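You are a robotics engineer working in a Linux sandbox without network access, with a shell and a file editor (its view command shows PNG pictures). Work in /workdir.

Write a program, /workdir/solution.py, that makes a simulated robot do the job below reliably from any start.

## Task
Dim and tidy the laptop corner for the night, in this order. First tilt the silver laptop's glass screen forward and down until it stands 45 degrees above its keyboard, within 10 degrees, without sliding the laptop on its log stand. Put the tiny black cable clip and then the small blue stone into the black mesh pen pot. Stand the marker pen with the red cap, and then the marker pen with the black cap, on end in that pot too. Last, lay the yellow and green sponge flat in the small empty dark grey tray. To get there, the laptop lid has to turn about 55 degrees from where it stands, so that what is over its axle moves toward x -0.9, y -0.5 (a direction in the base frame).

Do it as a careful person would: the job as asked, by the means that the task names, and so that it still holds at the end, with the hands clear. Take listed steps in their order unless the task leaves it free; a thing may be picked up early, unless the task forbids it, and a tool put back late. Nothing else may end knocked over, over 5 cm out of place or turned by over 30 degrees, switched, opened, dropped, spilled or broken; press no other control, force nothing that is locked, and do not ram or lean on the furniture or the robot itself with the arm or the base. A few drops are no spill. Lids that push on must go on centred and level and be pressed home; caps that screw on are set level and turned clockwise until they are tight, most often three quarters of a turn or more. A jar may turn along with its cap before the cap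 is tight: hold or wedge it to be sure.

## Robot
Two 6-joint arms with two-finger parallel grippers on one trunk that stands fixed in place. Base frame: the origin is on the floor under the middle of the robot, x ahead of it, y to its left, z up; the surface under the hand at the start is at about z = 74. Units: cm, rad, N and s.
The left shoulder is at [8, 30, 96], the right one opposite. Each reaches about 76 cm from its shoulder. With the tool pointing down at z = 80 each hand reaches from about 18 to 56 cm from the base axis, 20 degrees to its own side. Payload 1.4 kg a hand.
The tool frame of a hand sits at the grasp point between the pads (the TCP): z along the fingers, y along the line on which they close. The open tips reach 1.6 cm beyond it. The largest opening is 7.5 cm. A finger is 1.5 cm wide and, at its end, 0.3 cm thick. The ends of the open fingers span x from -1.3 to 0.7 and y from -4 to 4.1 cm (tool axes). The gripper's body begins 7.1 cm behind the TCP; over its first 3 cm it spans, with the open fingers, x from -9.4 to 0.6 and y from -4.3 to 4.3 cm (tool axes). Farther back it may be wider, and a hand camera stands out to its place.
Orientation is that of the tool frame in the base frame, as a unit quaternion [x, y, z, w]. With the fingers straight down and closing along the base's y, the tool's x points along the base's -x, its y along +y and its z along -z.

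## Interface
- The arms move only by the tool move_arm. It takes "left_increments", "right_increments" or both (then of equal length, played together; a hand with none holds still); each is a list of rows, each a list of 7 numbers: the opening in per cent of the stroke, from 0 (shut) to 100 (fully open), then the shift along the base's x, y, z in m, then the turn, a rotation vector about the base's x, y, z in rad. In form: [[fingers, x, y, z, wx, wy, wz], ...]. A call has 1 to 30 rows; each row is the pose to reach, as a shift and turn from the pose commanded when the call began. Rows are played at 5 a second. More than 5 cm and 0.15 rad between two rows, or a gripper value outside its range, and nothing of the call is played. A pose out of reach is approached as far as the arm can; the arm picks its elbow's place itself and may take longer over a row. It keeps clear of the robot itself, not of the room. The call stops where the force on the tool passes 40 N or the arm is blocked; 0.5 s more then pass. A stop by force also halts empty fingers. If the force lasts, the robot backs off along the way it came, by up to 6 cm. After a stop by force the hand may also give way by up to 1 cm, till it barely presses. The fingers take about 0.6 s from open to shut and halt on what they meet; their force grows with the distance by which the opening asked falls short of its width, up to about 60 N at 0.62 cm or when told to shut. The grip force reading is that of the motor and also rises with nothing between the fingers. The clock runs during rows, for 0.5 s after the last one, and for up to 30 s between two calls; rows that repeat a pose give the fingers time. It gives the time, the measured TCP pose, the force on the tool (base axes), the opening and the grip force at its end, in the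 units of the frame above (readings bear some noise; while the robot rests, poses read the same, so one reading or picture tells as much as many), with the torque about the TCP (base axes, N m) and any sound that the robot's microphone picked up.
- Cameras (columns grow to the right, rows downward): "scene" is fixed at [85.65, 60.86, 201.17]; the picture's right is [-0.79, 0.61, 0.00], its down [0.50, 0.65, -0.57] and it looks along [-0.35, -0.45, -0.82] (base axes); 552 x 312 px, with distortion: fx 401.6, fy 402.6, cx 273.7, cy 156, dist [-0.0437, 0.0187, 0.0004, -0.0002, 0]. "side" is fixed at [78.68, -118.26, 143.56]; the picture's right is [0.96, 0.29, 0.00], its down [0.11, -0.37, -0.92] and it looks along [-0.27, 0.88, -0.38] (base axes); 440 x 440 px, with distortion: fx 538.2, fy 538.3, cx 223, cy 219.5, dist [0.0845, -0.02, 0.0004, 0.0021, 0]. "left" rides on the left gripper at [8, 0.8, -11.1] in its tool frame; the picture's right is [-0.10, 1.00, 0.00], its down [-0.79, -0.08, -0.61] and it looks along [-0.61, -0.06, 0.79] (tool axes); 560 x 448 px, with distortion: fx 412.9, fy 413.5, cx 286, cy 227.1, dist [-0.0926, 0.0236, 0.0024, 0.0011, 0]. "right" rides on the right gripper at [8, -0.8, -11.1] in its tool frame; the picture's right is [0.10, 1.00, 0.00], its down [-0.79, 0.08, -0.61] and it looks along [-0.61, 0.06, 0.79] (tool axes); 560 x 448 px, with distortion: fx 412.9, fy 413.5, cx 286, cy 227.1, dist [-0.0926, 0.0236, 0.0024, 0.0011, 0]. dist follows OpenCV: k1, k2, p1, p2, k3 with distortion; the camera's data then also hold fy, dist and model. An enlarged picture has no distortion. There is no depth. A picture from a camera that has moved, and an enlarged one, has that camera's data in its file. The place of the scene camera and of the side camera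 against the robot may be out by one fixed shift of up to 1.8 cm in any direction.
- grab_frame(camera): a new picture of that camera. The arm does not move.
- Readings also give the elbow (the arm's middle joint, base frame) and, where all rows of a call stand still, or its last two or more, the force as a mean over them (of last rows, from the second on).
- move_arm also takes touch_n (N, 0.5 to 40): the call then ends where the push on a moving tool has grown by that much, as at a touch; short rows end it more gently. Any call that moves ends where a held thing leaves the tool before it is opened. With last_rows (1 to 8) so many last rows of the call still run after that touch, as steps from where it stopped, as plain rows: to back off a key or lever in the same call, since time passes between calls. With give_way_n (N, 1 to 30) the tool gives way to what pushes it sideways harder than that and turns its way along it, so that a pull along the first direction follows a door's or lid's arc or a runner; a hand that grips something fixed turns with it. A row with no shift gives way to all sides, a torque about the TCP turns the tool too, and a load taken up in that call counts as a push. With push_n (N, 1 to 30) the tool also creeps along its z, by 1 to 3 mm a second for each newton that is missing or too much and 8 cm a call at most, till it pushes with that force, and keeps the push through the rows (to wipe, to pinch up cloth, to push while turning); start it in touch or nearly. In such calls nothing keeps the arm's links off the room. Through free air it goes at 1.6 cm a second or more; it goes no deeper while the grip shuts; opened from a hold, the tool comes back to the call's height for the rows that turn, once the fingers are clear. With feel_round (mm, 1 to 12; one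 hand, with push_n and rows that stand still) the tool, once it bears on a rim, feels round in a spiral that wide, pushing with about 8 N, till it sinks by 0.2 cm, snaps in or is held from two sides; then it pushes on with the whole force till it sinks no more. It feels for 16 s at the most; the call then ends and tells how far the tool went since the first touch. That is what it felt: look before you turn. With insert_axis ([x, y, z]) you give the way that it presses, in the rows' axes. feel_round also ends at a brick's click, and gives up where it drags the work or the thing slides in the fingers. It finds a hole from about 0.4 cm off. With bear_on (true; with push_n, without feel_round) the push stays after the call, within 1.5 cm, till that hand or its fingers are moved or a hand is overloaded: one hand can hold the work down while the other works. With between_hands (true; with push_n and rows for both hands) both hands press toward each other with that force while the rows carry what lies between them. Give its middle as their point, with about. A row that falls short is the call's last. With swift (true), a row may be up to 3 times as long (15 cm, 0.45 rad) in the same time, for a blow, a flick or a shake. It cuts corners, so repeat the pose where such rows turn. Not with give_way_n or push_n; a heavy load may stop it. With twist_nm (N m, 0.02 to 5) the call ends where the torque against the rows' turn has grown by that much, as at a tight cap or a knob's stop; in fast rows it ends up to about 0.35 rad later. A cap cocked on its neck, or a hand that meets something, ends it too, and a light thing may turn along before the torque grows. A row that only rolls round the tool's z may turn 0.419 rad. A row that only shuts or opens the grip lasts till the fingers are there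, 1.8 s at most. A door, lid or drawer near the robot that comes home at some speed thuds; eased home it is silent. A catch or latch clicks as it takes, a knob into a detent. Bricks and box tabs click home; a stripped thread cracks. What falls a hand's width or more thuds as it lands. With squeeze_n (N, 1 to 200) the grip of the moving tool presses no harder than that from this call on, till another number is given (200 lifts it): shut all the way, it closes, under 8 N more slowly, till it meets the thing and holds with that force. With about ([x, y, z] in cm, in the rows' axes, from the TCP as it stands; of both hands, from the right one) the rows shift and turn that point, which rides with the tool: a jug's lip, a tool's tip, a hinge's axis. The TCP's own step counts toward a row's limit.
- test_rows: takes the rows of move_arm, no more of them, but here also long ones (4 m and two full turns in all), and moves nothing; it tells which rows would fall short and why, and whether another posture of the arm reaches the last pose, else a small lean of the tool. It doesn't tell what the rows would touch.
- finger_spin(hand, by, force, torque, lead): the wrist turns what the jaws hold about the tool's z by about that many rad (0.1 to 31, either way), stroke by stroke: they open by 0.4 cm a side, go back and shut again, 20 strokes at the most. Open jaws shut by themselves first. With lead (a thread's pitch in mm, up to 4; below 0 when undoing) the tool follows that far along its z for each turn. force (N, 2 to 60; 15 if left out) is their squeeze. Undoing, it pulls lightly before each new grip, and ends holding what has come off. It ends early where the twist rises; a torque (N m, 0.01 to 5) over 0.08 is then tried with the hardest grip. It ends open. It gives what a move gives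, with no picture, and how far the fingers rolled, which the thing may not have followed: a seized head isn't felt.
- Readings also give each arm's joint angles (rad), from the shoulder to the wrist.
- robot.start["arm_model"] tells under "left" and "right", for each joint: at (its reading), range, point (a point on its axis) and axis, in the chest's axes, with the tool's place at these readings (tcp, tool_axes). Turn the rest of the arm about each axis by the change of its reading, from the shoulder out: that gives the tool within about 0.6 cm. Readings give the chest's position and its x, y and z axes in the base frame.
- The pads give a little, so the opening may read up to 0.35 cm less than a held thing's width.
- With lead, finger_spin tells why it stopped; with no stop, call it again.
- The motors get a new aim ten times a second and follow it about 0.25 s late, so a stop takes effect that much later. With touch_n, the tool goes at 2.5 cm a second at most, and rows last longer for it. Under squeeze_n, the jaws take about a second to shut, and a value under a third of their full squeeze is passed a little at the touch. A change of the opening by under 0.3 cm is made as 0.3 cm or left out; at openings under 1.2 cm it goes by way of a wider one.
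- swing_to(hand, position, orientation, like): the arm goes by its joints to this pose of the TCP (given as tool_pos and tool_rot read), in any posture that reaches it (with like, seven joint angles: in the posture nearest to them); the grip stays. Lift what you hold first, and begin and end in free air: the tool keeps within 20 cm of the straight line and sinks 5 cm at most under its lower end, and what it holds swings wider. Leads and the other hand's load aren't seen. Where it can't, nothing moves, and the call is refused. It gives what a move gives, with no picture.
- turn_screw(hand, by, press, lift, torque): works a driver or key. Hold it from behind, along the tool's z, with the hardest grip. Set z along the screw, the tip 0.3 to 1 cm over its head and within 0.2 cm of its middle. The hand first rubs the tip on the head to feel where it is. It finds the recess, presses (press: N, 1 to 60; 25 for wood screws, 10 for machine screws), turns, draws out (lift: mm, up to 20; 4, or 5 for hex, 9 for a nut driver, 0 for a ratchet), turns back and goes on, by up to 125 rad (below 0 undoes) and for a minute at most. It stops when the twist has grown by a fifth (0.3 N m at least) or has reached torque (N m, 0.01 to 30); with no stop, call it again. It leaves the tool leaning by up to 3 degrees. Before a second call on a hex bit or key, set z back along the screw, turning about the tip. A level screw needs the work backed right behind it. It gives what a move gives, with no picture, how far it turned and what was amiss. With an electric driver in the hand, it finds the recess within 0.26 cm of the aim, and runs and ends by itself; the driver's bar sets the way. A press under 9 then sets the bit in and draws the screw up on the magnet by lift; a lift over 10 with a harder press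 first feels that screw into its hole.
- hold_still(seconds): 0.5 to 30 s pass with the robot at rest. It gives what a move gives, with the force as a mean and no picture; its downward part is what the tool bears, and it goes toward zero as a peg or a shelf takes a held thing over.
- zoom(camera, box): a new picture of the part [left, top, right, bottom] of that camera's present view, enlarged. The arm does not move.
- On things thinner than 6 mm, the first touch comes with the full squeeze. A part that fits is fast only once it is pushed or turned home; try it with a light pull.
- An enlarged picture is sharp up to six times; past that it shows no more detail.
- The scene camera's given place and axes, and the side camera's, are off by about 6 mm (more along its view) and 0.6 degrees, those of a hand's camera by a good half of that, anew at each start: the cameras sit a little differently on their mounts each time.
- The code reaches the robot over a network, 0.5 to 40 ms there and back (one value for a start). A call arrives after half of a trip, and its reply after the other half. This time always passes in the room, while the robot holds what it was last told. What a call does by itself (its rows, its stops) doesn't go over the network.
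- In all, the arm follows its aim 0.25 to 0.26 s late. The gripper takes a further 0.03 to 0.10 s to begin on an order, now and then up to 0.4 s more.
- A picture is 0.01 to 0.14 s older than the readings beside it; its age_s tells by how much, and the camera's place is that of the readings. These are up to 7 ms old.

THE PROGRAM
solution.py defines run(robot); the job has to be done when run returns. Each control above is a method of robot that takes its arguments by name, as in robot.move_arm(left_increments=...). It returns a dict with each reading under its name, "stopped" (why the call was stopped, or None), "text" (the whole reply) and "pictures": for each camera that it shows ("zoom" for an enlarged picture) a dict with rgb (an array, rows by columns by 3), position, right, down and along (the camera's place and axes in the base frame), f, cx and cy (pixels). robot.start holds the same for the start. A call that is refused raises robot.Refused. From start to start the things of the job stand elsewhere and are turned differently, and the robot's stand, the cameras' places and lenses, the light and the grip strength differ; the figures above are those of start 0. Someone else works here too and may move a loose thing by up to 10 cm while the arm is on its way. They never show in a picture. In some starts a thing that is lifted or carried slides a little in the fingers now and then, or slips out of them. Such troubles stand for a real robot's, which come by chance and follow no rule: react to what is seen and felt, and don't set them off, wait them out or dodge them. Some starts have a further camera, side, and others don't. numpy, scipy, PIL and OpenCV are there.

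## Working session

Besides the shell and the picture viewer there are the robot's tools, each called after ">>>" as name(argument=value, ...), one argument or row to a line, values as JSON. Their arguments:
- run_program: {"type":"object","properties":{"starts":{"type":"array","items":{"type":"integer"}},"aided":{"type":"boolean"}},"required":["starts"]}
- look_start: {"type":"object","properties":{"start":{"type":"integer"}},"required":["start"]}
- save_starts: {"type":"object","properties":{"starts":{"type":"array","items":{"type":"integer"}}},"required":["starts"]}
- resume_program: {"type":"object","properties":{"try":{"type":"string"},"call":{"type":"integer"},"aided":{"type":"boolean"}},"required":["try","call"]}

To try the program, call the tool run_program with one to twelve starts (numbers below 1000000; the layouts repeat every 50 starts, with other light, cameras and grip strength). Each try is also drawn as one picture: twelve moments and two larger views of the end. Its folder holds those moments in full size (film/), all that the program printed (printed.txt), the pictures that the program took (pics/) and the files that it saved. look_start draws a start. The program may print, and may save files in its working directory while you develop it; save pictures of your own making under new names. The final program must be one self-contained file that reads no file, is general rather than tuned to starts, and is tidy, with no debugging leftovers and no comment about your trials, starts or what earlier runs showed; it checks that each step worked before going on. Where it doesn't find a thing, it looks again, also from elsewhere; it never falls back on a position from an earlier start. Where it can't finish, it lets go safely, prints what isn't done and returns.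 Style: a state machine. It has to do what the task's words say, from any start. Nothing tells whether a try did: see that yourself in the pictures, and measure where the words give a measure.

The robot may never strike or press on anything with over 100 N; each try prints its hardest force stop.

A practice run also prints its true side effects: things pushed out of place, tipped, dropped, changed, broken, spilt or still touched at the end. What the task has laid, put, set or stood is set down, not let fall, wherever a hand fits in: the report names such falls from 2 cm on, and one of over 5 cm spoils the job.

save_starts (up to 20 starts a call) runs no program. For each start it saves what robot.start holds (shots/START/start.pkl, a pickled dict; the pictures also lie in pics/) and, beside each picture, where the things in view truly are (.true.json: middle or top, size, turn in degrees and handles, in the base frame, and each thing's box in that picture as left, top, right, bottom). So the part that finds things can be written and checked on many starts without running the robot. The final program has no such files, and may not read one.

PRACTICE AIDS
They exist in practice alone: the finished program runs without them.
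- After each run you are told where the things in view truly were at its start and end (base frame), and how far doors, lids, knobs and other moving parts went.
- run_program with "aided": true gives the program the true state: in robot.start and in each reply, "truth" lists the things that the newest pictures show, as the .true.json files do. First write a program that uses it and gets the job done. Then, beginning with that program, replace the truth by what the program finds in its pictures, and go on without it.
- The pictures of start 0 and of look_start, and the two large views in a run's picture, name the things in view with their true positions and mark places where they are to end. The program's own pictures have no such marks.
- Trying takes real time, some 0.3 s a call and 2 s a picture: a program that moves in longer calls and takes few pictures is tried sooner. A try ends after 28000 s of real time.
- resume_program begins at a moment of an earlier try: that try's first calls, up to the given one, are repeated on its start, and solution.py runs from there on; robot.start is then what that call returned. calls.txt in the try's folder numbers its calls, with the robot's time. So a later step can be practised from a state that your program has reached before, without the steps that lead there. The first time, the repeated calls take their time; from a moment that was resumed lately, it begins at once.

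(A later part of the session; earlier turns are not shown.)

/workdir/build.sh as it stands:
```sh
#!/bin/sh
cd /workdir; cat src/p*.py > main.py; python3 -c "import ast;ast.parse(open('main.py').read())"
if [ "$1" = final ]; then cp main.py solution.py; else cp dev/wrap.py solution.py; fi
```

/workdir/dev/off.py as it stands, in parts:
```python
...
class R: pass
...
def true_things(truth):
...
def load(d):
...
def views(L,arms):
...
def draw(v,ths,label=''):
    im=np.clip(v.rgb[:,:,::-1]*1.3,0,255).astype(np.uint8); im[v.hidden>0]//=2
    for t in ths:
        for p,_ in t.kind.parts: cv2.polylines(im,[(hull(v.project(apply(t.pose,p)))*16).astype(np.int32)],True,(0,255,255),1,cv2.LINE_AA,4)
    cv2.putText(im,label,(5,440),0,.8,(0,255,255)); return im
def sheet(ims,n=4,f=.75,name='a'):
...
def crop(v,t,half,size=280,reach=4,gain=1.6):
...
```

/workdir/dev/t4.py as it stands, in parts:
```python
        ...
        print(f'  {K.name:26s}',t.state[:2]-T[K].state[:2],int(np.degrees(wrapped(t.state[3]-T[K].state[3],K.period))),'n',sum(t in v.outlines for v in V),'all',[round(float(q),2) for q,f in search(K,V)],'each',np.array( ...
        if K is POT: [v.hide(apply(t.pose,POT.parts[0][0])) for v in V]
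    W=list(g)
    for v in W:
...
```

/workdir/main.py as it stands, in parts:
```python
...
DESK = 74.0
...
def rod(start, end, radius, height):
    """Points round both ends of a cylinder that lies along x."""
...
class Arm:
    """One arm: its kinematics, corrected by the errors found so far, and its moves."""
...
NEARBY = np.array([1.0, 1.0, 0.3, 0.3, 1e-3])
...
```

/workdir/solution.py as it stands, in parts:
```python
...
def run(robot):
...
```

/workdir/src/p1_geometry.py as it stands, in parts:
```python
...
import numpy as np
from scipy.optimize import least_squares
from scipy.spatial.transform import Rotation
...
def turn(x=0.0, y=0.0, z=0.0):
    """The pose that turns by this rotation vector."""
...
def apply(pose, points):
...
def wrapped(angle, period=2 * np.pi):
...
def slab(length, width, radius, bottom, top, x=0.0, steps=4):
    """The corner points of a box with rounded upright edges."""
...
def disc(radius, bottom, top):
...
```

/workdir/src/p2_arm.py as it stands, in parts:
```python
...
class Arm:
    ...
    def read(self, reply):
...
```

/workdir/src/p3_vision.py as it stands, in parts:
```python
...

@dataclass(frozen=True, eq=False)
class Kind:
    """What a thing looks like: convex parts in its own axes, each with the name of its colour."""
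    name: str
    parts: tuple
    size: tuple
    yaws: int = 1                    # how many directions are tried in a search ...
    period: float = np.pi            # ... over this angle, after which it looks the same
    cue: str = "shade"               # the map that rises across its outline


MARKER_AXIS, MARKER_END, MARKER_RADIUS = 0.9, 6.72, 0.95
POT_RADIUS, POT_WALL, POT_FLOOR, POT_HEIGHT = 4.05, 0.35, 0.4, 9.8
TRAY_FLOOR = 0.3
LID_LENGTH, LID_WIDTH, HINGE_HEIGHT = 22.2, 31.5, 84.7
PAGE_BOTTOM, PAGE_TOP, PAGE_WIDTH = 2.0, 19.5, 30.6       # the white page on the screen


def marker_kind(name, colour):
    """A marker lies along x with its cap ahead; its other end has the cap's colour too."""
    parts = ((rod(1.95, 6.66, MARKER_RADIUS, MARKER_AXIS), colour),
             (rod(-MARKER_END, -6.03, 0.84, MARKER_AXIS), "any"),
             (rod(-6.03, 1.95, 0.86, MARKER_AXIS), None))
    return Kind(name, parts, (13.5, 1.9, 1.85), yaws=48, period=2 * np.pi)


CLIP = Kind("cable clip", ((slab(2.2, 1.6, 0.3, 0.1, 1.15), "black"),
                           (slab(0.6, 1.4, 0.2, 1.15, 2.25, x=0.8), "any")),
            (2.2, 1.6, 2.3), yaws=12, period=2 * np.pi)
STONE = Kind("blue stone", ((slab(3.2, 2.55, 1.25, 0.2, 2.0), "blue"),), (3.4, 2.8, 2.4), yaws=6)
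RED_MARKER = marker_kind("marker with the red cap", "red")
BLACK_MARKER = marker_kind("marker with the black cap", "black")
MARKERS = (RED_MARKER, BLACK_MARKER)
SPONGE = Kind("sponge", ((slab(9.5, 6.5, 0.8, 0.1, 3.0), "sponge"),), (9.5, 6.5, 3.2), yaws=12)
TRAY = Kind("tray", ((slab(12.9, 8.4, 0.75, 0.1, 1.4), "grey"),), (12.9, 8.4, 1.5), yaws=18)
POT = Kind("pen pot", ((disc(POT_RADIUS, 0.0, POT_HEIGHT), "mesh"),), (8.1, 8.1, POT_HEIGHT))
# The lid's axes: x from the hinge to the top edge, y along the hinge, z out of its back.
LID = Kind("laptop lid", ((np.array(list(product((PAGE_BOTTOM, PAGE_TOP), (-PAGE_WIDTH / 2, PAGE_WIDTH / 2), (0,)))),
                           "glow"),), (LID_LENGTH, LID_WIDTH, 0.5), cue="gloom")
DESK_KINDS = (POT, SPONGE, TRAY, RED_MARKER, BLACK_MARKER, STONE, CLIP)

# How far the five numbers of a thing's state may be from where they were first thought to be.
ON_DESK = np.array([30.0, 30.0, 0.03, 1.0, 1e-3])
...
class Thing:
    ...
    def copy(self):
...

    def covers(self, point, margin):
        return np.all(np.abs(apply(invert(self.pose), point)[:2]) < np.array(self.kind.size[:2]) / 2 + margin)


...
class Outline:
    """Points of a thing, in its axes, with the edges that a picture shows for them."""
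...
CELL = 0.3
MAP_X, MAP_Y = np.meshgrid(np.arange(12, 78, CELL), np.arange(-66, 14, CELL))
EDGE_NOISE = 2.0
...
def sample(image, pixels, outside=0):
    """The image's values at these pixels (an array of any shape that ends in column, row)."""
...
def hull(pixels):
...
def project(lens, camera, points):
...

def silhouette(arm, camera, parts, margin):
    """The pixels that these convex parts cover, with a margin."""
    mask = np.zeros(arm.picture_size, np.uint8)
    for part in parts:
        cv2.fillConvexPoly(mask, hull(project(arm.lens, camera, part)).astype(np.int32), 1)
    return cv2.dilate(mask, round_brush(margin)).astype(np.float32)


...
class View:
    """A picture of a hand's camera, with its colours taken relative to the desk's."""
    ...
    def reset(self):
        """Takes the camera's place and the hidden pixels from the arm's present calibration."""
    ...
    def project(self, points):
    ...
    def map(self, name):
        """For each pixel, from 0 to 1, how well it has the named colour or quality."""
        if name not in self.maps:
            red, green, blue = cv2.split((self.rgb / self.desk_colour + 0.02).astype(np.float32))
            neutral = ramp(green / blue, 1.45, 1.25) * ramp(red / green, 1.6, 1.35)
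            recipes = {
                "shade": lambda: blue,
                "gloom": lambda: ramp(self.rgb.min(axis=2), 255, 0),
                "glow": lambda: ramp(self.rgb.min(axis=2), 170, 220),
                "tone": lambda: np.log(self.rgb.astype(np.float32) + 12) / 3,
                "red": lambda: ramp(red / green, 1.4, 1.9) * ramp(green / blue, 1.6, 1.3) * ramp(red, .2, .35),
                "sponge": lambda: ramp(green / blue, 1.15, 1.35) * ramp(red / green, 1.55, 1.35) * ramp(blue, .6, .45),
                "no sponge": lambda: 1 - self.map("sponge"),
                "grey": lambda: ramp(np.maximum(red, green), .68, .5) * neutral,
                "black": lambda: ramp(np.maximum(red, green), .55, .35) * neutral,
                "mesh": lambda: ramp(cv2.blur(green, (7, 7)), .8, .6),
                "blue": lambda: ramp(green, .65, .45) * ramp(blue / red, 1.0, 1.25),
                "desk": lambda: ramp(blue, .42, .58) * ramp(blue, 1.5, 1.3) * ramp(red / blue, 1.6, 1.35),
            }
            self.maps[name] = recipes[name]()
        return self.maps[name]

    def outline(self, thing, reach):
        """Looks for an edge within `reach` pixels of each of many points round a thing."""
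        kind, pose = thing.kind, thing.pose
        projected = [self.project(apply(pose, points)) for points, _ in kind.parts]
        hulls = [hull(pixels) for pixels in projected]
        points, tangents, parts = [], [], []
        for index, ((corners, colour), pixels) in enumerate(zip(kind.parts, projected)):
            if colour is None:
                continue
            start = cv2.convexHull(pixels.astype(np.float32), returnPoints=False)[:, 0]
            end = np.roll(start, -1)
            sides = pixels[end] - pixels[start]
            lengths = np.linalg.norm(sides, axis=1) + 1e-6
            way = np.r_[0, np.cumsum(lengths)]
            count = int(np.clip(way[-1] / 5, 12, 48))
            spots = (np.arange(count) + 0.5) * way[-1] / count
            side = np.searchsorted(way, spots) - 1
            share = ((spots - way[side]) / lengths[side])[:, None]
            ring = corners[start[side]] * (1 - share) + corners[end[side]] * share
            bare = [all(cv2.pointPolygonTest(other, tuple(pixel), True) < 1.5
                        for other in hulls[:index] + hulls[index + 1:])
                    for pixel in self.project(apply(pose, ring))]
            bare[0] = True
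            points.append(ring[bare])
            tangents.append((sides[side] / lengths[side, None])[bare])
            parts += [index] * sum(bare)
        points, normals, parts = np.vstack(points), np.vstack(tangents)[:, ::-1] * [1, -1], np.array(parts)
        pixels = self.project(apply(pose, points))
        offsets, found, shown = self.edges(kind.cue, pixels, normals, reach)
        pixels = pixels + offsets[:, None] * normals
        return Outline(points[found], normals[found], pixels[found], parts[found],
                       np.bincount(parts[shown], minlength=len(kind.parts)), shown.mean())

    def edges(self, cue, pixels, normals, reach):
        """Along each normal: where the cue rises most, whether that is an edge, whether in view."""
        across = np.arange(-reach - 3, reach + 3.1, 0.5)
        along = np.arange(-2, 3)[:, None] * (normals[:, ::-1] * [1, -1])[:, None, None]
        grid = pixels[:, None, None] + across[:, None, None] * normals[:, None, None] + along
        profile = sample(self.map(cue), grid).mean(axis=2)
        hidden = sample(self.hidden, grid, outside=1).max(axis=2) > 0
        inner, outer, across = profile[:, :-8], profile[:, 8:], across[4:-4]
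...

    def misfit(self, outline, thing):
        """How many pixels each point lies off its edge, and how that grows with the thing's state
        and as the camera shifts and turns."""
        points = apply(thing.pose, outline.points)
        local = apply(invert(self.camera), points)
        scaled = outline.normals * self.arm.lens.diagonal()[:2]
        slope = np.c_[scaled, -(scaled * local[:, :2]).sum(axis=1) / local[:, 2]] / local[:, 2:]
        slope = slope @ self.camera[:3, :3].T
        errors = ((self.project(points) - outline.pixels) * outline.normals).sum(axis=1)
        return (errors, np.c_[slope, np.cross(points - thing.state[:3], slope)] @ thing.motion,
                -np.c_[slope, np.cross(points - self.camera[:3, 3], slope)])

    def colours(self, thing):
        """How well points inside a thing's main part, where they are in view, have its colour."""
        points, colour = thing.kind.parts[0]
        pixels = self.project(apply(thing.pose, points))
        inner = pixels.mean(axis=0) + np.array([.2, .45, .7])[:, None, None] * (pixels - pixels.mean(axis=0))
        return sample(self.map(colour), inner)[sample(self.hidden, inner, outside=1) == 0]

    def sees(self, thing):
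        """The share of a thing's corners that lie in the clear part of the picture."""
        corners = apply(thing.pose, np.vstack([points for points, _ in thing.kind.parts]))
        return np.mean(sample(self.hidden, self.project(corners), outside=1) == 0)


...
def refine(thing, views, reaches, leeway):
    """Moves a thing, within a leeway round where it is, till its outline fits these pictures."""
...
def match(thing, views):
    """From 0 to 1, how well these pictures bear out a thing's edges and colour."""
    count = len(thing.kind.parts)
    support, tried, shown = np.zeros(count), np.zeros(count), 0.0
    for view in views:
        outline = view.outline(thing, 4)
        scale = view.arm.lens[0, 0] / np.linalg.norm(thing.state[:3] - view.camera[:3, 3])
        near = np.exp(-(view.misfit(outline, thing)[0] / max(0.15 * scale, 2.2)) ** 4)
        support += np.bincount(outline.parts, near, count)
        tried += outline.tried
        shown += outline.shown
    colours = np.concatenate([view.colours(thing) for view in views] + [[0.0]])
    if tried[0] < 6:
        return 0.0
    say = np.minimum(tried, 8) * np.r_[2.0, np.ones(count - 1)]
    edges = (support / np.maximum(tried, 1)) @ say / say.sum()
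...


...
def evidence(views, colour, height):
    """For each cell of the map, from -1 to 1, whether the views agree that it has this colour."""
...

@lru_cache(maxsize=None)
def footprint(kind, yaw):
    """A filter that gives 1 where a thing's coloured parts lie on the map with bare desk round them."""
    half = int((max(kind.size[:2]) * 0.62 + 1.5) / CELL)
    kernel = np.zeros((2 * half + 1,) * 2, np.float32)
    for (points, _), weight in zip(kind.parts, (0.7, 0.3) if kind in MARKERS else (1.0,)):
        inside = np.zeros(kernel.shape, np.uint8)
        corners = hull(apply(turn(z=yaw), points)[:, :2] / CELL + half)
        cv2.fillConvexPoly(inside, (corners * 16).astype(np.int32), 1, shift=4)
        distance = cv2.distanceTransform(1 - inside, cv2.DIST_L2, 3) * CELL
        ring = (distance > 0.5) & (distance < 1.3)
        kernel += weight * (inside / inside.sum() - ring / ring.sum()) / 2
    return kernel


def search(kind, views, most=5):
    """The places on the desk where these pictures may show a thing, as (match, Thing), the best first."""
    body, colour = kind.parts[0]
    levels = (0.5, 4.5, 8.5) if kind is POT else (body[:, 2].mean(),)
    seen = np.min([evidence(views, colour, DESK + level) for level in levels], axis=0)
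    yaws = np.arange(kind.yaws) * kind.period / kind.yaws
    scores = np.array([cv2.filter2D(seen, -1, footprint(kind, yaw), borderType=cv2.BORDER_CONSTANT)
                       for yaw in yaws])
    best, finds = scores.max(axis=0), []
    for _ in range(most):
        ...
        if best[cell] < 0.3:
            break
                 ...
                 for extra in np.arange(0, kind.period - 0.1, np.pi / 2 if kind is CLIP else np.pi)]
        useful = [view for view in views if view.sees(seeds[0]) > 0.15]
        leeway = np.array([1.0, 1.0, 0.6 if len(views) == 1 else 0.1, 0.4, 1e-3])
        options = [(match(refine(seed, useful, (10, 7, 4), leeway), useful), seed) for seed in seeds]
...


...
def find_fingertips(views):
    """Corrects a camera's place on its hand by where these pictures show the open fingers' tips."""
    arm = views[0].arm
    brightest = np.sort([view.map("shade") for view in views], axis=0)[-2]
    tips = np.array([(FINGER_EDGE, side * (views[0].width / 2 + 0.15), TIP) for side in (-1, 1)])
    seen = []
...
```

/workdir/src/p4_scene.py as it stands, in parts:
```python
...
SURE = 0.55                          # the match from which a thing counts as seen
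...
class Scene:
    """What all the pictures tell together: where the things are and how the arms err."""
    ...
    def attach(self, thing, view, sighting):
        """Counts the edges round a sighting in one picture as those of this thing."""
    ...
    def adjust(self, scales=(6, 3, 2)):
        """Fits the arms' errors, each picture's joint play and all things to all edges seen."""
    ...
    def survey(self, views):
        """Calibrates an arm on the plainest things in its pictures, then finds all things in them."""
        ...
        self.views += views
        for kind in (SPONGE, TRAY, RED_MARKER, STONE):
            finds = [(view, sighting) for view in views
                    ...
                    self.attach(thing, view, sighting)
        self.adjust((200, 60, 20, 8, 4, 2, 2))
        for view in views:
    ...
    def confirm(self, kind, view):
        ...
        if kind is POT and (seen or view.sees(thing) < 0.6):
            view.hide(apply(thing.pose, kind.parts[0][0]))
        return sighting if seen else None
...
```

View /workdir/view/a.png

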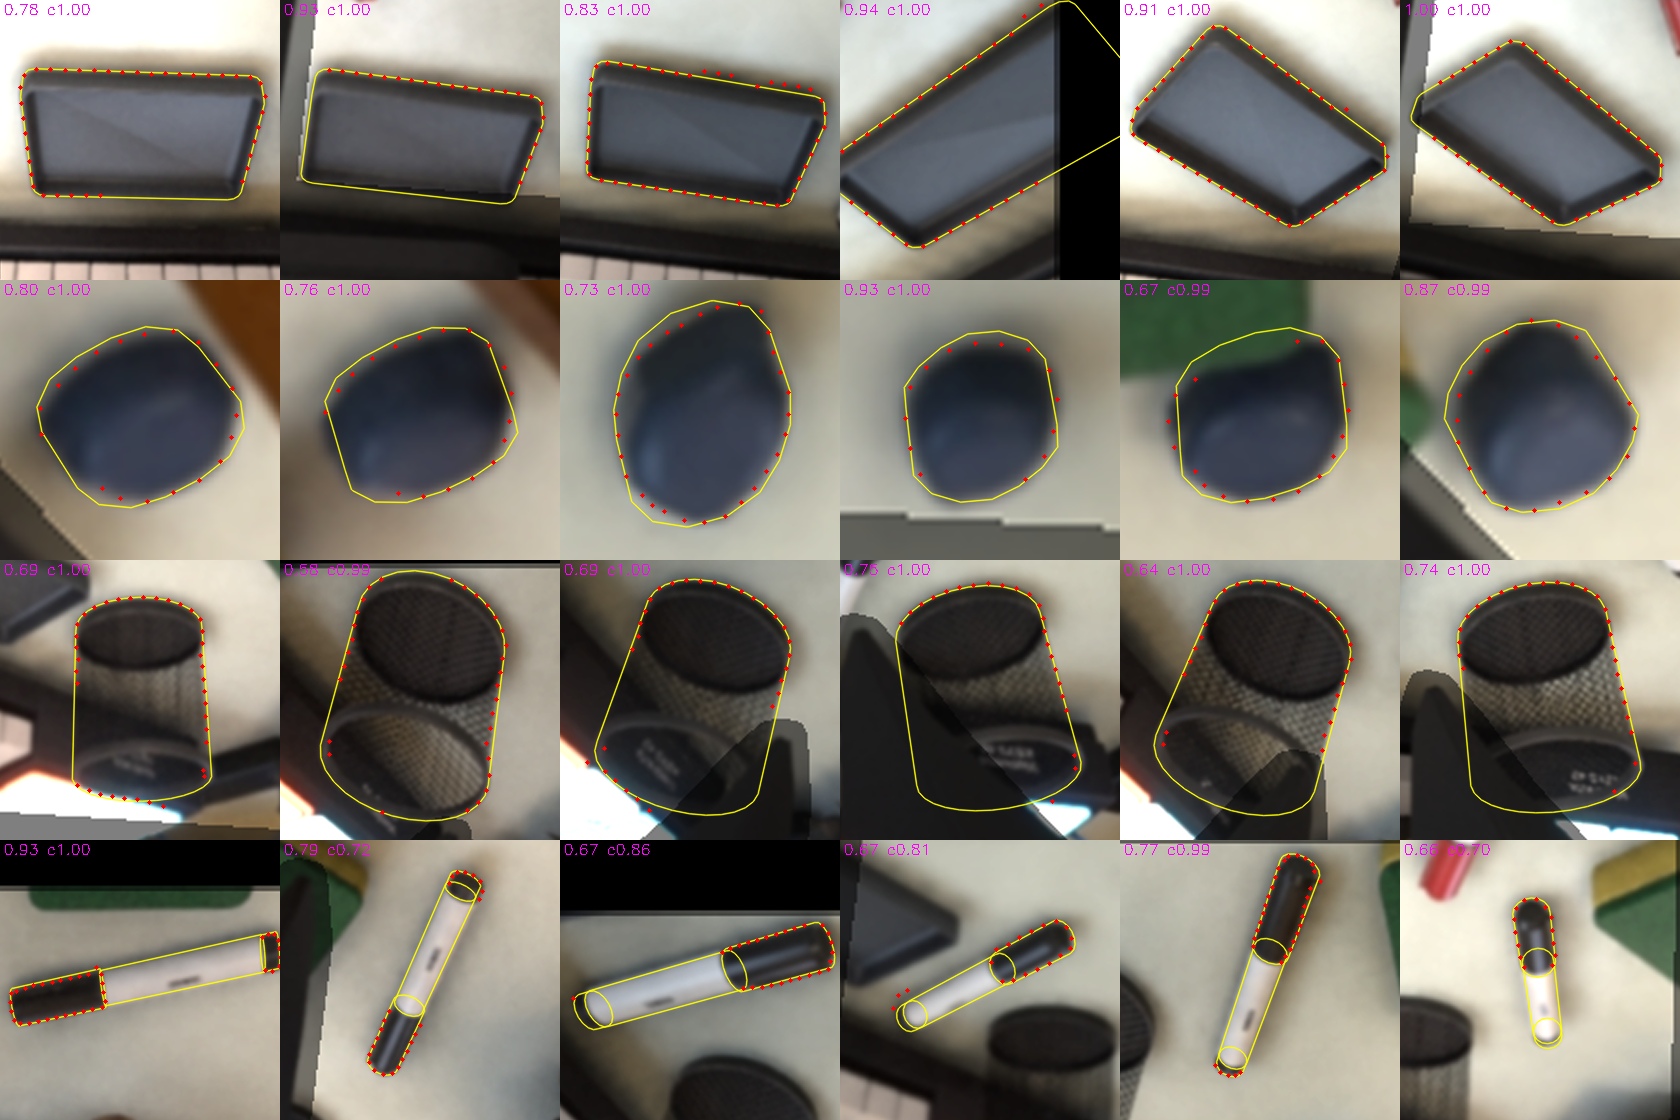

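```bash
cd /workdir && python3 - <<'E'
s=open('src/p3_vision.py').read()
a=s.index('@dataclass(frozen=True, eq=False)\nclass Kind'); b=s.index('# How far the five numbers')
s=s[:a]+'''@dataclass(frozen=True, eq=False)
class Part:
    """A convex part of a thing."""
    points: np.ndarray
    colour: str = None               # the map that shows its inside ...
    cue: str = "shade"               # ... and the one that rises across its outline
    say: float = 1.0                 # its weight in the thing's match


@dataclass(frozen=True, eq=False)
class Kind:
    """What a thing looks like, in its own axes; its plainest part comes first."""
    name: str
    parts: tuple
    size: tuple
    yaws: int = 1                    # how many directions are tried in a search ...
    period: float = np.pi            # ... over this angle, after which it looks the same

    @property
    def points(self):
        return np.vstack([part.points for part in self.parts])


MARKER_AXIS, MARKER_END, MARKER_RADIUS = 0.9, 6.72, 0.95
POT_RADIUS, POT_WALL, POT_FLOOR, POT_HEIGHT = 4.05, 0.35, 0.4, 9.8
TRAY_FLOOR = 0.3
LID_LENGTH, LID_WIDTH, HINGE_HEIGHT = 22.2, 31.5, 84.7
PAGE_BOTTOM, PAGE_TOP, PAGE_WIDTH = 2.0, 19.5, 30.6       # the white page on the screen


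def marker_kind(name, colour):
    """A marker lies along x with its cap ahead; a plug of the cap's colour ends its white barrel."""
    parts = (Part(rod(1.95, 6.66, MARKER_RADIUS, MARKER_AXIS), colour),
             Part(rod(-MARKER_END, -6.03, 0.8, MARKER_AXIS), say=0.3),
             Part(rod(-6.03, 1.95, 0.88, MARKER_AXIS), cue="tone", say=0.7))
    return Kind(name, parts, (13.5, 1.9, 1.85), yaws=48, period=2 * np.pi)


CLIP = Kind("cable clip", (Part(slab(2.2, 1.6, 0.3, 0.1, 1.15), "black"),
                           Part(slab(0.6, 1.4, 0.2, 1.15, 2.25, x=0.8), say=0.5)),
            (2.2, 1.6, 2.3), yaws=12, period=2 * np.pi)
STONE = Kind("blue stone", (Part(np.r_[slab(3.2, 2.6, 1.25, 0.5, 1.5), slab(2.6, 2.0, 0.95, 0.05, 2.05)], "blue"),),
             (3.4, 2.8, 2.4), yaws=6)
RED_MARKER = marker_kind("marker with the red cap", "red")
BLACK_MARKER = marker_kind("marker with the black cap", "black")
MARKERS = (RED_MARKER, BLACK_MARKER)
SPONGE = Kind("sponge", (Part(slab(9.5, 6.5, 0.8, 0.1, 3.0), "sponge"),), (9.5, 6.5, 3.2), yaws=12)
TRAY = Kind("tray", (Part(slab(12.9, 8.4, 0.75, 0.1, 1.4), "grey"),), (12.9, 8.4, 1.5), yaws=18)
POT = Kind("pen pot", (Part(disc(POT_RADIUS, 0.0, POT_HEIGHT), "mesh"),), (8.1, 8.1, POT_HEIGHT))
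# The lid's axes: x from the hinge to the top edge, y along the hinge, z out of its back.
PAGE = np.array(list(product((PAGE_BOTTOM, PAGE_TOP), (-PAGE_WIDTH / 2, PAGE_WIDTH / 2), (0.0,))))
LID = Kind("laptop lid", (Part(PAGE, "glow", "gloom"),), (LID_LENGTH, LID_WIDTH, 0.5))
DESK_KINDS = (POT, SPONGE, TRAY, RED_MARKER, BLACK_MARKER, STONE, CLIP)

'''+s[b:]
a=s.index('    def outline(self, thing, reach):'); b=s.index('    def misfit(self')
s=s[:a]+'''    def outline(self, thing, reach):
        """Looks for an edge within `reach` pixels of each of many points round a thing."""
        pose, parts = thing.pose, thing.kind.parts
        projected = [self.project(apply(pose, part.points)) for part in parts]
        hulls = [hull(pixels) for pixels in projected]
        pieces, tried = [], np.zeros(len(parts))
        total = shown = 0
        for index, part in enumerate(parts):
            points, normals = along_hull(part.points, projected[index])
            pixels = self.project(apply(pose, points))
            bare = np.array([all(cv2.pointPolygonTest(other, pixel, True) < 1.5
                                 for other in hulls[:index] + hulls[index + 1:]) for pixel in pixels.tolist()])
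            offsets, found, in_view, murky = self.edges(part.cue, pixels, normals, reach)
            found, in_view = found & bare, in_view & bare
            pieces.append((points[found], normals[found], (pixels + offsets[:, None] * normals)[found],
                           np.full(found.sum(), index)))
            tried[index] = max((in_view & (found | ~murky)).sum(), 0.75 * in_view.sum())
            total, shown = total + bare.sum(), shown + in_view.sum()
        return Outline(*map(np.concatenate, zip(*pieces)), tried, shown / max(total, 1))

    def edges(self, cue, pixels, normals, reach):
        """Along each normal: where the cue rises most, whether that is an edge, whether it is in
        view, and whether what lies outside is too dark to show an edge."""
        across = np.arange(-reach - 3, reach + 3.1, 0.5)
        along = np.arange(-2, 3)[:, None] * (normals[:, ::-1] * [1, -1])[:, None, None]
        grid = pixels[:, None, None] + across[:, None, None] * normals[:, None, None] + along
        profile = sample(self.map(cue), grid).mean(axis=2)
        hidden = sample(self.hidden, grid, outside=1).max(axis=2) > 0
        middle, each = len(across) // 2, np.arange(len(pixels))
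        shown = ~hidden[:, middle - 6:middle + 7].any(axis=1)
        inner, outer, across = profile[:, :-8], profile[:, 8:], across[4:-4]
        if cue == "tone":
            rise, murky = np.linalg.norm(outer - inner, axis=2), np.zeros(len(pixels), bool)
        else:
            rise, murky = (outer - inner) * (inner < 0.55) / np.sqrt(outer + 0.1), profile[:, middle + 8] < 0.3
        rise = rise * ~(hidden[:, :-8] | hidden[:, 8:])
        best = np.argmax(rise * (1 - 0.5 * (across / (reach + 1)) ** 2), axis=1)
        inside = np.clip(best, 1, len(across) - 2)
        before, peak, after = (rise[each, inside + k] for k in (-1, 0, 1))
        fraction = np.clip(0.5 * (before - after) / np.minimum(before - 2 * peak + after, -1e-6), -1, 1)
        return across[inside] + 0.5 * fraction, (peak > 0.12) & (best == inside) & shown, shown, murky

'''+s[b:]
s=s.replace('''def silhouette(arm''','''def along_hull(points, pixels):
    """Evenly spread points on the outline of a convex part, and the outline's normals there."""
    start = cv2.convexHull(pixels.astype(np.float32), returnPoints=False)[:, 0]
    end = np.roll(start, -1)
    sides = pixels[end] - pixels[start]
    lengths = np.linalg.norm(sides, axis=1) + 1e-6
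    way = np.r_[0, np.cumsum(lengths)]
    count = int(np.clip(way[-1] / 5, 12, 48))
    spots = (np.arange(count) + 0.5) * way[-1] / count
    side = np.searchsorted(way, spots) - 1
    share = ((spots - way[side]) / lengths[side])[:, None]
    normals = sides[side, ::-1] * [1, -1] / lengths[side, None]
    return points[start[side]] * (1 - share) + points[end[side]] * share, normals


def silhouette(arm''')
s=s.replace('''        points, colour = thing.kind.parts[0]
        pixels = self.project(apply(thing.pose, points))''','''        part = thing.kind.parts[0]
        pixels = self.project(apply(thing.pose, part.points))''').replace("return sample(self.map(colour), inner)[sample","return sample(self.map(part.colour), inner)[sample")
s=s.replace("apply(thing.pose, np.vstack([points for points, _ in thing.kind.parts]))","apply(thing.pose, thing.kind.points)")
s=s.replace("np.minimum(tried, 8) * np.r_[2.0, np.ones(count - 1)]","np.minimum(tried, 8) * [part.say for part in thing.kind.parts]")
s=s.replace("for (points, _), weight in zip(kind.parts,","for part, weight in zip(kind.parts,").replace("hull(apply(turn(z=yaw), points)[:, :2] / CELL + half)","hull(apply(turn(z=yaw), part.points)[:, :2] / CELL + half)")
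s=s.replace('''    body, colour = kind.parts[0]
    levels = (0.5, 4.5, 8.5) if kind is POT else (body[:, 2].mean(),)
    seen = np.min([evidence(views, colour, DESK + level)''','''    body = kind.parts[0]
    levels = (0.5, 4.5, 8.5) if kind is POT else (body.points[:, 2].mean(),)
    seen = np.min([evidence(views, body.colour, DESK + level)''')
s=s.replace("np.log(self.rgb.astype(np.float32) + 12) / 3","np.log(self.rgb.astype(np.float32) + 12)")
s=s.replace('''        useful = [view for view in views if view.sees(seeds[0]) > 0.15]
''','''        useful = sorted(views, key=lambda view: -view.sees(seeds[0]))[:5]
''')
open('src/p3_vision.py','w').write(s)
s=open('src/p4_scene.py').read()
s=s.replace("kind.parts[0][0]","kind.points")
open('src/p4_scene.py','w').write(s)
for f in ('dev/off.py','dev/t4.py'):
    s=open(f).read(); s=s.replace("for p,_ in t.kind.parts:","for p in [x.points for x in t.kind.parts]:").replace("POT.parts[0][0]","POT.points"); open(f,'w').write(s)
E
./build.sh; cd dev; cat > t6.py <<'E'
from off import *
O=[]
for st in range(40):
    rb=R(); rb.start=pickle.load(open(f'../shots/{st}/start.pkl','rb')); a=Arm(rb,'right'); v=View(a,rb.start['pictures']['right']); m=a.mount.copy()
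    find_fingertips([v,v])
    if a.mount_leeway<.2: O.append(a.mount[:3,3]-m[:3,3])
O=np.array(O); print(len(O),O.mean(0),O.std(0),np.median(O,0))
import cProfile,pstats
L,arms=load('012_start3'); S=Scene(list(arms.values())); g=views(L,arms); V=[next(g) for _ in range(8)]
cProfile.run('S.survey(V)','/tmp/p'); pstats.Stats('/tmp/p').sort_stats('tottime').print_stats(8)
E
python3 t6.py | grep -v '^$' | cut -c1-150; sed -i 's/^    W=list(g)/    W=[]/' t4.py; python3 t4.py 012_start3 012_start12 012_start27
```

```text
14 [-0.08  0.04  0.28] [0.35 0.33 0.44] [-0.04 -0.14  0.28]
Fri Dec 25 07:14:25 2026    /tmp/p
         2444229 function calls (2441192 primitive calls) in 19.772 seconds
   Ordered by: internal time
   List reduced from 354 to 8 due to restriction <8>
   ncalls  tottime  percall  cumtime  percall filename:lineno(function)
      817   11.037    0.014   11.037    0.014 {filter2D}
    20435    0.807    0.000    0.807    0.000 {Rodrigues}
     3033    0.651    0.000    2.145    0.001 /workdir/main.py:527(edges)
     3521    0.579    0.000    1.037    0.000 /workdir/main.py:485(map)
    38499    0.548    0.000    0.548    0.000 {method 'reduce' of 'numpy.ufunc' objects}
     7364    0.492    0.000    0.492    0.000 {remap}
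    26207    0.344    0.000    0.358    0.000 /workdir/main.py:43(apply)
012_start3 time 17.9 leeway 0.1 err [-0.06  0.12  0.29  0.24 -1.08  0.86] [-0.   -0.    1.25  0.12  0.55  0.24  1.09 -0.35 -0.96]
  MISSING pen pot [(np.float64(0.82), array([ 55., -14.])), (np.float64(0.21), array([ 55., -30.])), (np.float64(0.12), array([ 36., -18.])), (np.float64(0.11), array([39.,  5.])), (np.float64(0.05), array([65.,  1.]))]
  sponge                     [-0.23 -0.05] 1 n 5 all [1.0] each [1. 1.]
  tray                       [-0.07  0.11] 1 n 6 all [0.91, 0.42, 0.34, 0.3, 0.18] each [0.95 0.71 0.97 0.94]
  marker with the red cap    [-0.05 -0.23] 0 n 5 all [0.9, 0.4, 0.34, 0.33, 0.25] each [0.9  0.83 0.91]
  marker with the black cap  [-0.43  0.2 ] 0 n 4 all [0.88, 0.36, 0.33, 0.19, 0.16] each [0.88 0.88]
  MISSING blue stone [(np.float64(0.51), array([ 28., -17.])), (np.float64(0.48), array([ 53., -22.])), (np.float64(0.38), array([ 44., -61.])), (np.float64(0.37), array([ 34., -18.])), (np.float64(0.37), array([64., 10.]))]
  cable clip                 [-0.13 -0.18] -2 n 4 all [0.73, 0.62, 0.54, 0.52, 0.49] each [0.8  0.75 0.63 0.73]
012_start12 time 16.9 leeway 0.1 err [ 0.1  -0.56  0.21  0.55 -0.43 -1.61] [-0.   -0.    0.94 -0.36 -0.54  0.01  1.11 -0.89 -1.14]
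  pen pot                    [-0.05  0.3 ] 73 n 4 all [0.86, 0.24, 0.13, 0.1, 0.09] each [0.81]
  sponge                     [-0.07  0.02] 0 n 6 all [0.97, 0.41] each [0.98 0.98 0.98 0.97]
  tray                       [0.03 0.18] 2 n 5 all [0.95, 0.38, 0.31, 0.28, 0.25] each [0.87]
  marker with the red cap    [-0.05  0.03] -1 n 6 all [0.81, 0.41, 0.3, 0.27, 0.26] each [0.8  0.75 0.83 0.87]
  marker with the black cap  [0.1  0.12] 0 n 5 all [0.84, 0.59, 0.51, 0.24, 0.18] each [0.88 0.87 0.83 0.93]
  blue stone                 [-0.01  0.22] 8 n 6 all [0.89, 0.49, 0.4, 0.35, 0.19] each [0.91 0.92 0.97 0.86 0.99 0.7 ]
  cable clip                 [-0.03  0.05] -1 n 5 all [0.76, 0.67, 0.62, 0.55, 0.51] each [0.8  0.69 0.66 0.81 0.76]
012_start27 time 17.0 leeway 0.1 err [ 0.04  0.2   0.06 -0.26  0.97 -0.8 ] [-0.    0.    1.19  0.36  0.51 -0.09  1.14 -0.11 -0.71]
  pen pot                    [ 0.33 -0.08] 77 n 6 all [0.87, 0.43, 0.16, 0.11, 0.1] each [0.84 0.75]
  sponge                     [0.2  0.15] 0 n 4 all [1.0, 0.39, 0.0, 0.0] each [0.99 1.  ]
  tray                       [ 0.3  -0.21] 0 n 6 all [0.99, 0.37, 0.33, 0.27, 0.25] each [0.98 1.   0.96]
  marker with the red cap    [0.01 0.04] 0 n 5 all [0.84, 0.37, 0.35, 0.31, 0.14] each [0.93 0.75 0.87 0.8  0.87]
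  marker with the black cap  [0.39 0.01] 0 n 6 all [0.78, 0.45, 0.44, 0.22, 0.2] each [0.86 0.86 0.74]
  blue stone                 [0.28 0.32] 15 n 3 all [0.87, 0.42, 0.38, 0.35, 0.0] each [0.77 0.85 0.85]
  cable clip                 [ 0.01 -0.07] -2 n 5 all [0.81, 0.72, 0.72, 0.55, 0.52] each [0.83 0.75 0.83 0.84]
```

```bash
cd /workdir && python3 - <<'E'
s=open('src/p3_vision.py').read()
s=s.replace("np.meshgrid(np.arange(12, 78, CELL), np.arange(-66, 14, CELL))","np.meshgrid(12 + CELL * np.arange(216), -66 + CELL * np.arange(270))")
s=s.replace("views[0].width / 2 + 0.15","views[0].width / 2 + 0.23")
a=s.index('@lru_cache'); b=s.index('    best, finds = scores.max')
s=s[:a]+'''@lru_cache(maxsize=None)
def footprint(kind, yaw):
    """The spectrum of a filter that gives 1 where a thing lies on the map with bare desk round it."""
    middle = np.array(MAP_X.shape[::-1]) // 2
    kernel = np.zeros(MAP_X.shape, np.float32)
    for part, weight in zip(kind.parts, (0.7, 0.3) if kind in MARKERS else (1.0,)):
        inside = np.zeros(kernel.shape, np.uint8)
        corners = hull(apply(turn(z=yaw), part.points)[:, :2] / CELL + middle)
        cv2.fillConvexPoly(inside, (corners * 16).astype(np.int32), 1, shift=4)
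        distance = cv2.distanceTransform(1 - inside, cv2.DIST_L2, 3) * CELL
        ring = (distance > 0.5) & (distance < 1.3)
        kernel += weight * (inside / inside.sum() - ring / ring.sum()) / 2
    return fft.rfft2(fft.ifftshift(kernel)).conj()


def search(kind, views, most=5):
    """The places on the desk where these pictures may show a thing, as (match, Thing), the best first."""
    body = kind.parts[0]
    levels = (0.5, 4.5, 8.5) if kind is POT else (body.points[:, 2].mean(),)
    seen = fft.rfft2(np.min([evidence(views, body.colour, DESK + level) for level in levels], axis=0))
    yaws = np.arange(kind.yaws) * kind.period / kind.yaws
    scores = np.array([fft.irfft2(seen * footprint(kind, yaw)) for yaw in yaws])
'''+s[b:]
open('src/p3_vision.py','w').write(s)
s=open('src/p1_geometry.py').read()
s=s.replace("from scipy.optimize","from scipy import fft\nfrom scipy.optimize")
open('src/p1_geometry.py','w').write(s)
E
./build.sh; cd dev; cat > t7.py <<'E'
from off import *
d=sys.argv[1]
L,arms=load(d); T=true_things(L[0]['r']['truth']); S=Scene(list(arms.values())); g=views(L,arms); V=[next(g) for _ in range(8)]
old=S.adjust
def adj(*a):
    old(*a)
    for i,v in enumerate(V): print(i,v.play,[(t.kind.name[:9],round(float(np.median(abs(v.misfit(o,t)[0]))),1),len(o.points)) for t,o in v.outlines.items()])
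    print(V[0].arm.errors)
S.adjust=adj; of=S.find
def find(K,views):
    print(K.name,[(round(float(q),2),f.state[:3].round(1).tolist()) for q,f in search(K,views)[:2]]); return of(K,views)
S.find=find
t0=time.time(); S.survey(V); print(time.time()-t0)
for v in V: v.reset()
s=refine(T[STONE].copy(),V,(10,6,4),NEARBY); print(s.state-T[STONE].state)
sheet([crop(v,s,4) for v in V],4,1)
E
python3 t7.py 012_start3
```

```text
0 [0. 0. 0. 0. 0. 0.] []
1 [0. 0. 0. 0. 0. 0.] []
2 [ 0.46 -0.47 -0.53 -0.37  0.09 -0.42] [('marker wi', 0.5, 62), ('blue ston', 1.8, 19)]
3 [ 0.27  0.01  0.22  0.19 -0.01 -0.2 ] [('sponge', 0.2, 29), ('tray', 0.2, 21), ('marker wi', 0.5, 64), ('blue ston', 2.4, 18)]
4 [-0.67 -0.06 -0.15 -0.09 -0.15  0.57] [('sponge', 0.2, 27), ('marker wi', 0.6, 39)]
5 [-0.22  0.39  0.52  0.32  0.01  0.12] [('sponge', 0.3, 31), ('blue ston', 4.1, 18)]
6 [ 0.07 -0.03 -0.09 -0.04 -0.02  0.05] [('sponge', 0.2, 33), ('marker wi', 0.6, 45)]
7 [ 0.08  0.02  0.01  0.03  0.02 -0.07] [('marker wi', 0.6, 62)]
[-0.01 -0.22  0.17  0.37 -0.98  1.04  0.   -0.04  0.08  0.08 -0.02  0.   -0.   -0.    0.63  0.49  0.1   0.17  0.11 -0.02 -0.15]
pen pot [(0.69, [54.8, -14.2, 73.9]), (0.17, [54.9, -30.1, 74.0])]
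sponge [(1.0, [36.7, -17.3, 74.0]), (0.0, [63.9, -5.5, 74.0])]
tray [(0.78, [55.7, -27.2, 74.0]), (0.44, [39.9, -60.0, 74.0])]
marker with the red cap [(0.91, [41.6, -37.5, 74.0]), (0.4, [45.9, -29.7, 74.1])]
marker with the black cap [(0.73, [38.5, -8.6, 74.0]), (0.53, [49.4, -13.6, 74.0])]
blue stone [(0.54, [28.0, -17.6, 74.0]), (0.44, [52.8, -22.1, 74.0])]
cable clip [(0.71, [31.4, -27.0, 74.0]), (0.55, [44.0, -9.0, 74.0])]
0 [-0.22 -0.15  0.24  0.29  0.14  0.07] [('pen pot', 0.7, 34), ('tray', 0.5, 41)]
1 [-0.54  0.46  0.37  0.03  0.9  -0.16] [('pen pot', 0.7, 33), ('marker wi', 1.0, 76)]
2 [ 0.13 -0.61 -0.87 -0.61 -0.88  0.53] [('tray', 1.1, 31), ('marker wi', 0.5, 61)]
3 [ 0.67  0.19  0.45  0.33 -0.07 -0.58] [('pen pot', 0.5, 42), ('sponge', 0.3, 29), ('tray', 0.1, 24), ('marker wi', 0.5, 63), ('marker wi', 0.5, 19), ('cable cli', 0.9, 19)]
4 [-0.38  0.02 -0.11 -0.12  0.19  0.28] [('pen pot', 0.2, 14), ('sponge', 0.1, 27), ('tray', 0.1, 22), ('marker wi', 0.6, 38), ('cable cli', 1.5, 21)]
5 [-0.17  0.12  0.21  0.18 -0.15  0.22] [('sponge', 0.2, 31), ('marker wi', 0.5, 54), ('cable cli', 1.7, 25)]
6 [ 0.3  -0.24 -0.12  0.16 -0.09 -0.2 ] [('pen pot', 0.5, 35), ('sponge', 0.2, 33), ('tray', 0.3, 20), ('marker wi', 0.5, 45), ('marker wi', 0.4, 31), ('cable cli', 1.3, 23)]
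7 [ 0.2  -0.04 -0.19 -0.22 -0.11 -0.11] [('tray', 0.6, 36), ('marker wi', 0.7, 64)]
[-0.04 -0.36  0.32  0.32 -1.11  0.84  0.   -0.05  0.26  0.46  0.63  0.   -0.   -0.    0.92 -0.08  0.22  0.21  0.54 -0.23 -0.74]
10.609952926635742
[-0.45 -0.21  0.32  0.03 -0.  ]
```

```bash
cd /workdir/dev; cat >> t7.py <<'E'
L,arms=load(d); g=views(L,arms); V=[next(g) for _ in range(8)]; find_fingertips(V)
for v in V: print([(round(float(q),2),f.state[:4].round(1).tolist()) for q,f in search(TRAY,[v],2)])
E
python3 t7.py 012_start3 | tail -8
```

```text
[(0.9, [56.5, -27.7, 74.2, 1.6]), (0.5, [56.9, -13.4, 73.9, 0.7])]
[(0.35, [59.6, 6.8, 73.8, 0.7]), (0.3, [41.6, 6.6, 73.9, 1.9])]
[(0.69, [53.4, -28.4, 74.3, 1.6]), (0.22, [53.1, -49.4, 74.3, 0.6])]
[(0.89, [55.5, -26.5, 74.3, 0.1]), (0.44, [52.9, -14.2, 74.4, 0.7])]
[(0.9, [56.0, -26.5, 74.3, 1.7]), (0.4, [54.4, -16.9, 74.1, 1.6])]
[(0.29, [45.6, 6.1, 73.8, 0.4]), (0.0, [12.9, 4.5, 74.0, 1.6])]
[(0.46, [57.5, -13.6, 74.2, 0.2]), (0.31, [54.2, -50.0, 73.7, 1.7])]
[(0.64, [42.8, -62.3, 74.0, 3.1]), (0.23, [52.6, -50.7, 73.5, 2.3])]
```

View /workdir/view/a.png

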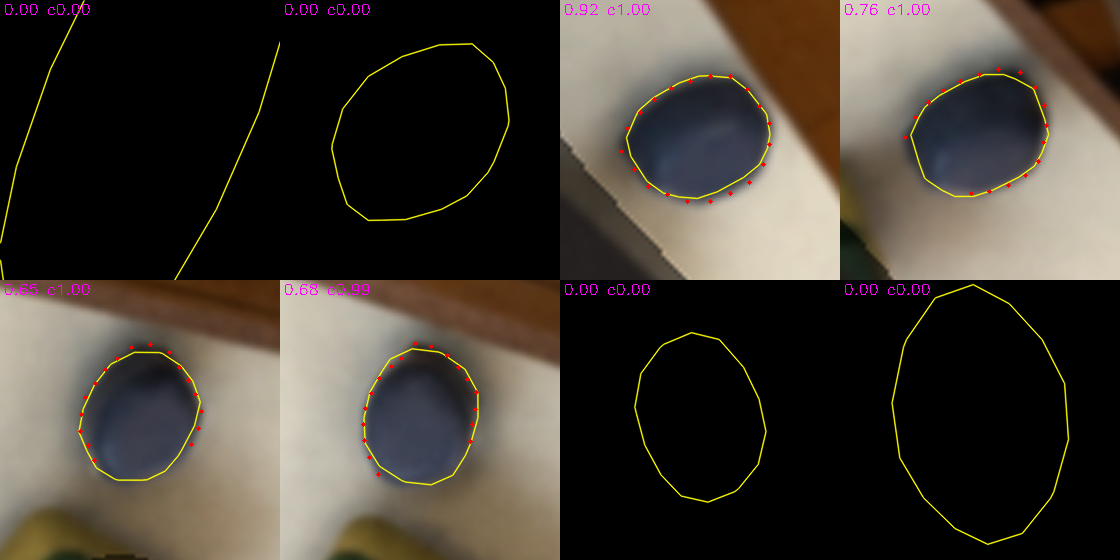

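```bash
cd /workdir && python3 - <<'E'
s=open('src/p3_vision.py').read()
s=s.replace('''                "shade": lambda: blue,
''','''                "light": lambda: (red + green + blue) / 3,
                "red light": lambda: red,
                "blue light": lambda: blue,
''')
s=s.replace('cue: str = "shade" ','cue: str = "light" ').replace('view.map("shade")','view.map("light")')
s=s.replace('''def marker_kind(name, colour):''','''def marker_kind(name, colour):''').replace('''MARKER_RADIUS, MARKER_AXIS), colour),''','''MARKER_RADIUS, MARKER_AXIS), colour, "blue light"),''').replace('''0.8, MARKER_AXIS), say=0.3)''','''0.8, MARKER_AXIS), cue="blue light", say=0.3)''')
s=s.replace('''STONE = Kind("blue stone", (Part(np.r_[slab(3.2, 2.6, 1.25, 0.5, 1.5), slab(2.6, 2.0, 0.95, 0.05, 2.05)], "blue"),),
             (3.4, 2.8, 2.4), yaws=6)''','''PEBBLE = np.r_[slab(3.35, 2.7, 1.3, 0.5, 1.5), slab(2.7, 2.1, 1.0, 0.05, 2.1)]
STONE = Kind("blue stone", (Part(PEBBLE, "blue", "red light"),), (3.4, 2.8, 2.4), yaws=6)''')
s=s.replace('''0.1, 3.0), "sponge"),)''','''0.1, 3.0), "sponge", "blue light"),)''')
open('src/p3_vision.py','w').write(s)
s=open('src/p4_scene.py').read()
a=s.index("        for kind in (SPONGE, TRAY, RED_MARKER, STONE):"); b=s.index("        self.adjust((200")
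s=s[:a]+'''        for kind in (SPONGE, TRAY, POT, RED_MARKER, STONE):
            finds = [(view, sighting) for view in views
                     for quality, sighting in search(kind, [view], most=2) if quality > SURE]
            groups = [[(view, other) for view, other in finds if sighting.resembles(other)] for _, sighting in finds]
            group = max(groups, key=len, default=[])
            if len(group) > 1:
                thing = group[0][1].copy()
                for view, sighting in group:
                    sighting.state[3] = thing.state[3] + wrapped(sighting.state[3] - thing.state[3], kind.period)
                    self.attach(thing, view, sighting)
'''+s[b:]
open('src/p4_scene.py','w').write(s)
s=open('src/p3_vision.py').read()
s=s.replace('''    def covers(self''','''    def resembles(self, other):
        """Whether this may be the other, seen by a camera whose place is only roughly known."""
        turned = wrapped(self.state[3] - other.state[3], self.kind.period)
        return self.distance(other) < 6 and (abs(turned) < 0.4 or self.kind is STONE)

    def covers(self''')
open('src/p3_vision.py','w').write(s)
E
./build.sh; cd dev; cat > t8.py <<'E'
from off import *
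L,arms=load('012_start3'); g=views(L,arms); V=[next(g) for _ in range(8)]; find_fingertips(V); out=[]
for v in V: 
    for q,f in search(TRAY,[v],2)[:1]: out.append(crop(v,f,9))
sheet(out,4,1)
E
python3 t8.py;  python3 t4.py 012_start3 012_start12 012_start27
```

```text
012_start3 time 7.7 leeway 0.1 err [-0.06 -0.4   0.26  0.29 -1.06  0.95] [-0.   -0.    0.73  0.19  0.15  0.16  0.26 -0.03 -0.72]
  pen pot                    [-0.2   0.08] 59 n 6 all [0.88, 0.17, 0.08, 0.04, 0.04] each [0.86 0.76 0.79 0.88]
  sponge                     [-0.21 -0.12] 0 n 4 all [1.0, 0.0, 0.0] each [1. 1.]
  tray                       [ 0.05 -0.01] 0 n 6 all [0.97, 0.44, 0.41, 0.22, 0.17] each [0.99 1.  ]
  marker with the red cap    [-0.06 -0.3 ] 0 n 5 all [0.9, 0.39, 0.36, 0.36, 0.25] each [0.9  0.83 0.91]
  marker with the black cap  [-0.38  0.12] 0 n 4 all [0.87, 0.45, 0.38, 0.2, 0.18] each [0.88 0.87]
  blue stone                 [-0.26 -0.2 ] -29 n 4 all [0.64, 0.5, 0.48, 0.42, 0.37] each [0.91 0.87 0.69 0.61]
  cable clip                 [-0.14 -0.24] 0 n 4 all [0.72, 0.63, 0.55, 0.55, 0.53] each [0.79 0.74 0.64 0.74]
012_start12 time 7.1 leeway 0.1 err [ 0.04 -0.51  0.23  0.56 -0.43 -1.59] [-0.   -0.    0.56 -0.41 -0.8  -0.05  0.43 -0.67 -0.74]
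  pen pot                    [-0.08  0.33] -89 n 4 all [0.85, 0.2, 0.15, 0.14, 0.11] each [0.75]
  sponge                     [-0.12  0.02] 0 n 6 all [0.97, 0.39, 0.0, 0.0] each [0.97 0.98 0.98 0.98]
  tray                       [0.05 0.15] 1 n 4 all [0.96, 0.4, 0.32, 0.28, 0.28] each [0.89]
  marker with the red cap    [-0.12 -0.  ] -1 n 6 all [0.81, 0.42, 0.41, 0.29, 0.28] each [0.81 0.76 0.83 0.87]
  marker with the black cap  [0.05 0.11] 0 n 4 all [0.83, 0.59, 0.54, 0.27, 0.18] each [0.89 0.87 0.8  0.92]
  blue stone                 [-0.07  0.23] 5 n 6 all [0.93, 0.52, 0.51, 0.38, 0.19] each [0.9  0.97 0.98 0.99 0.97 0.87]
  cable clip                 [-0.09  0.03] -1 n 5 all [0.76, 0.69, 0.67, 0.64, 0.48] each [0.81 0.7  0.82 0.74]
012_start27 time 6.9 leeway 0.1 err [ 0.01  0.41 -0.02 -0.23  0.99 -0.77] [-0.    0.    0.77  0.3   0.28 -0.1   0.52 -0.08 -0.42]
  pen pot                    [ 0.28 -0.16] -65 n 5 all [0.9, 0.38, 0.22, 0.13, 0.09] each [0.87 0.83]
  sponge                     [0.15 0.14] 0 n 4 all [1.0, 0.44, 0.0, 0.0, 0.0] each [0.99 1.  ]
  tray                       [ 0.25 -0.26] 0 n 6 all [1.0, 0.37, 0.28, 0.27, 0.25] each [0.99 0.95]
  marker with the red cap    [-0.07  0.01] 0 n 5 all [0.85, 0.37, 0.35, 0.31, 0.17] each [0.93 0.75 0.87 0.84 0.87]
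  marker with the black cap  [ 0.34 -0.03] -1 n 6 all [0.78, 0.44, 0.41, 0.18, 0.16] each [0.87 0.86 0.75]
  blue stone                 [0.24 0.31] 3 n 3 all [0.9, 0.45, 0.41, 0.22, 0.0] each [0.84 0.88 0.97]
  cable clip                 [-0.08 -0.11] -1 n 5 all [0.81, 0.75, 0.75, 0.71, 0.56] each [0.83 0.75 0.82 0.85]
```

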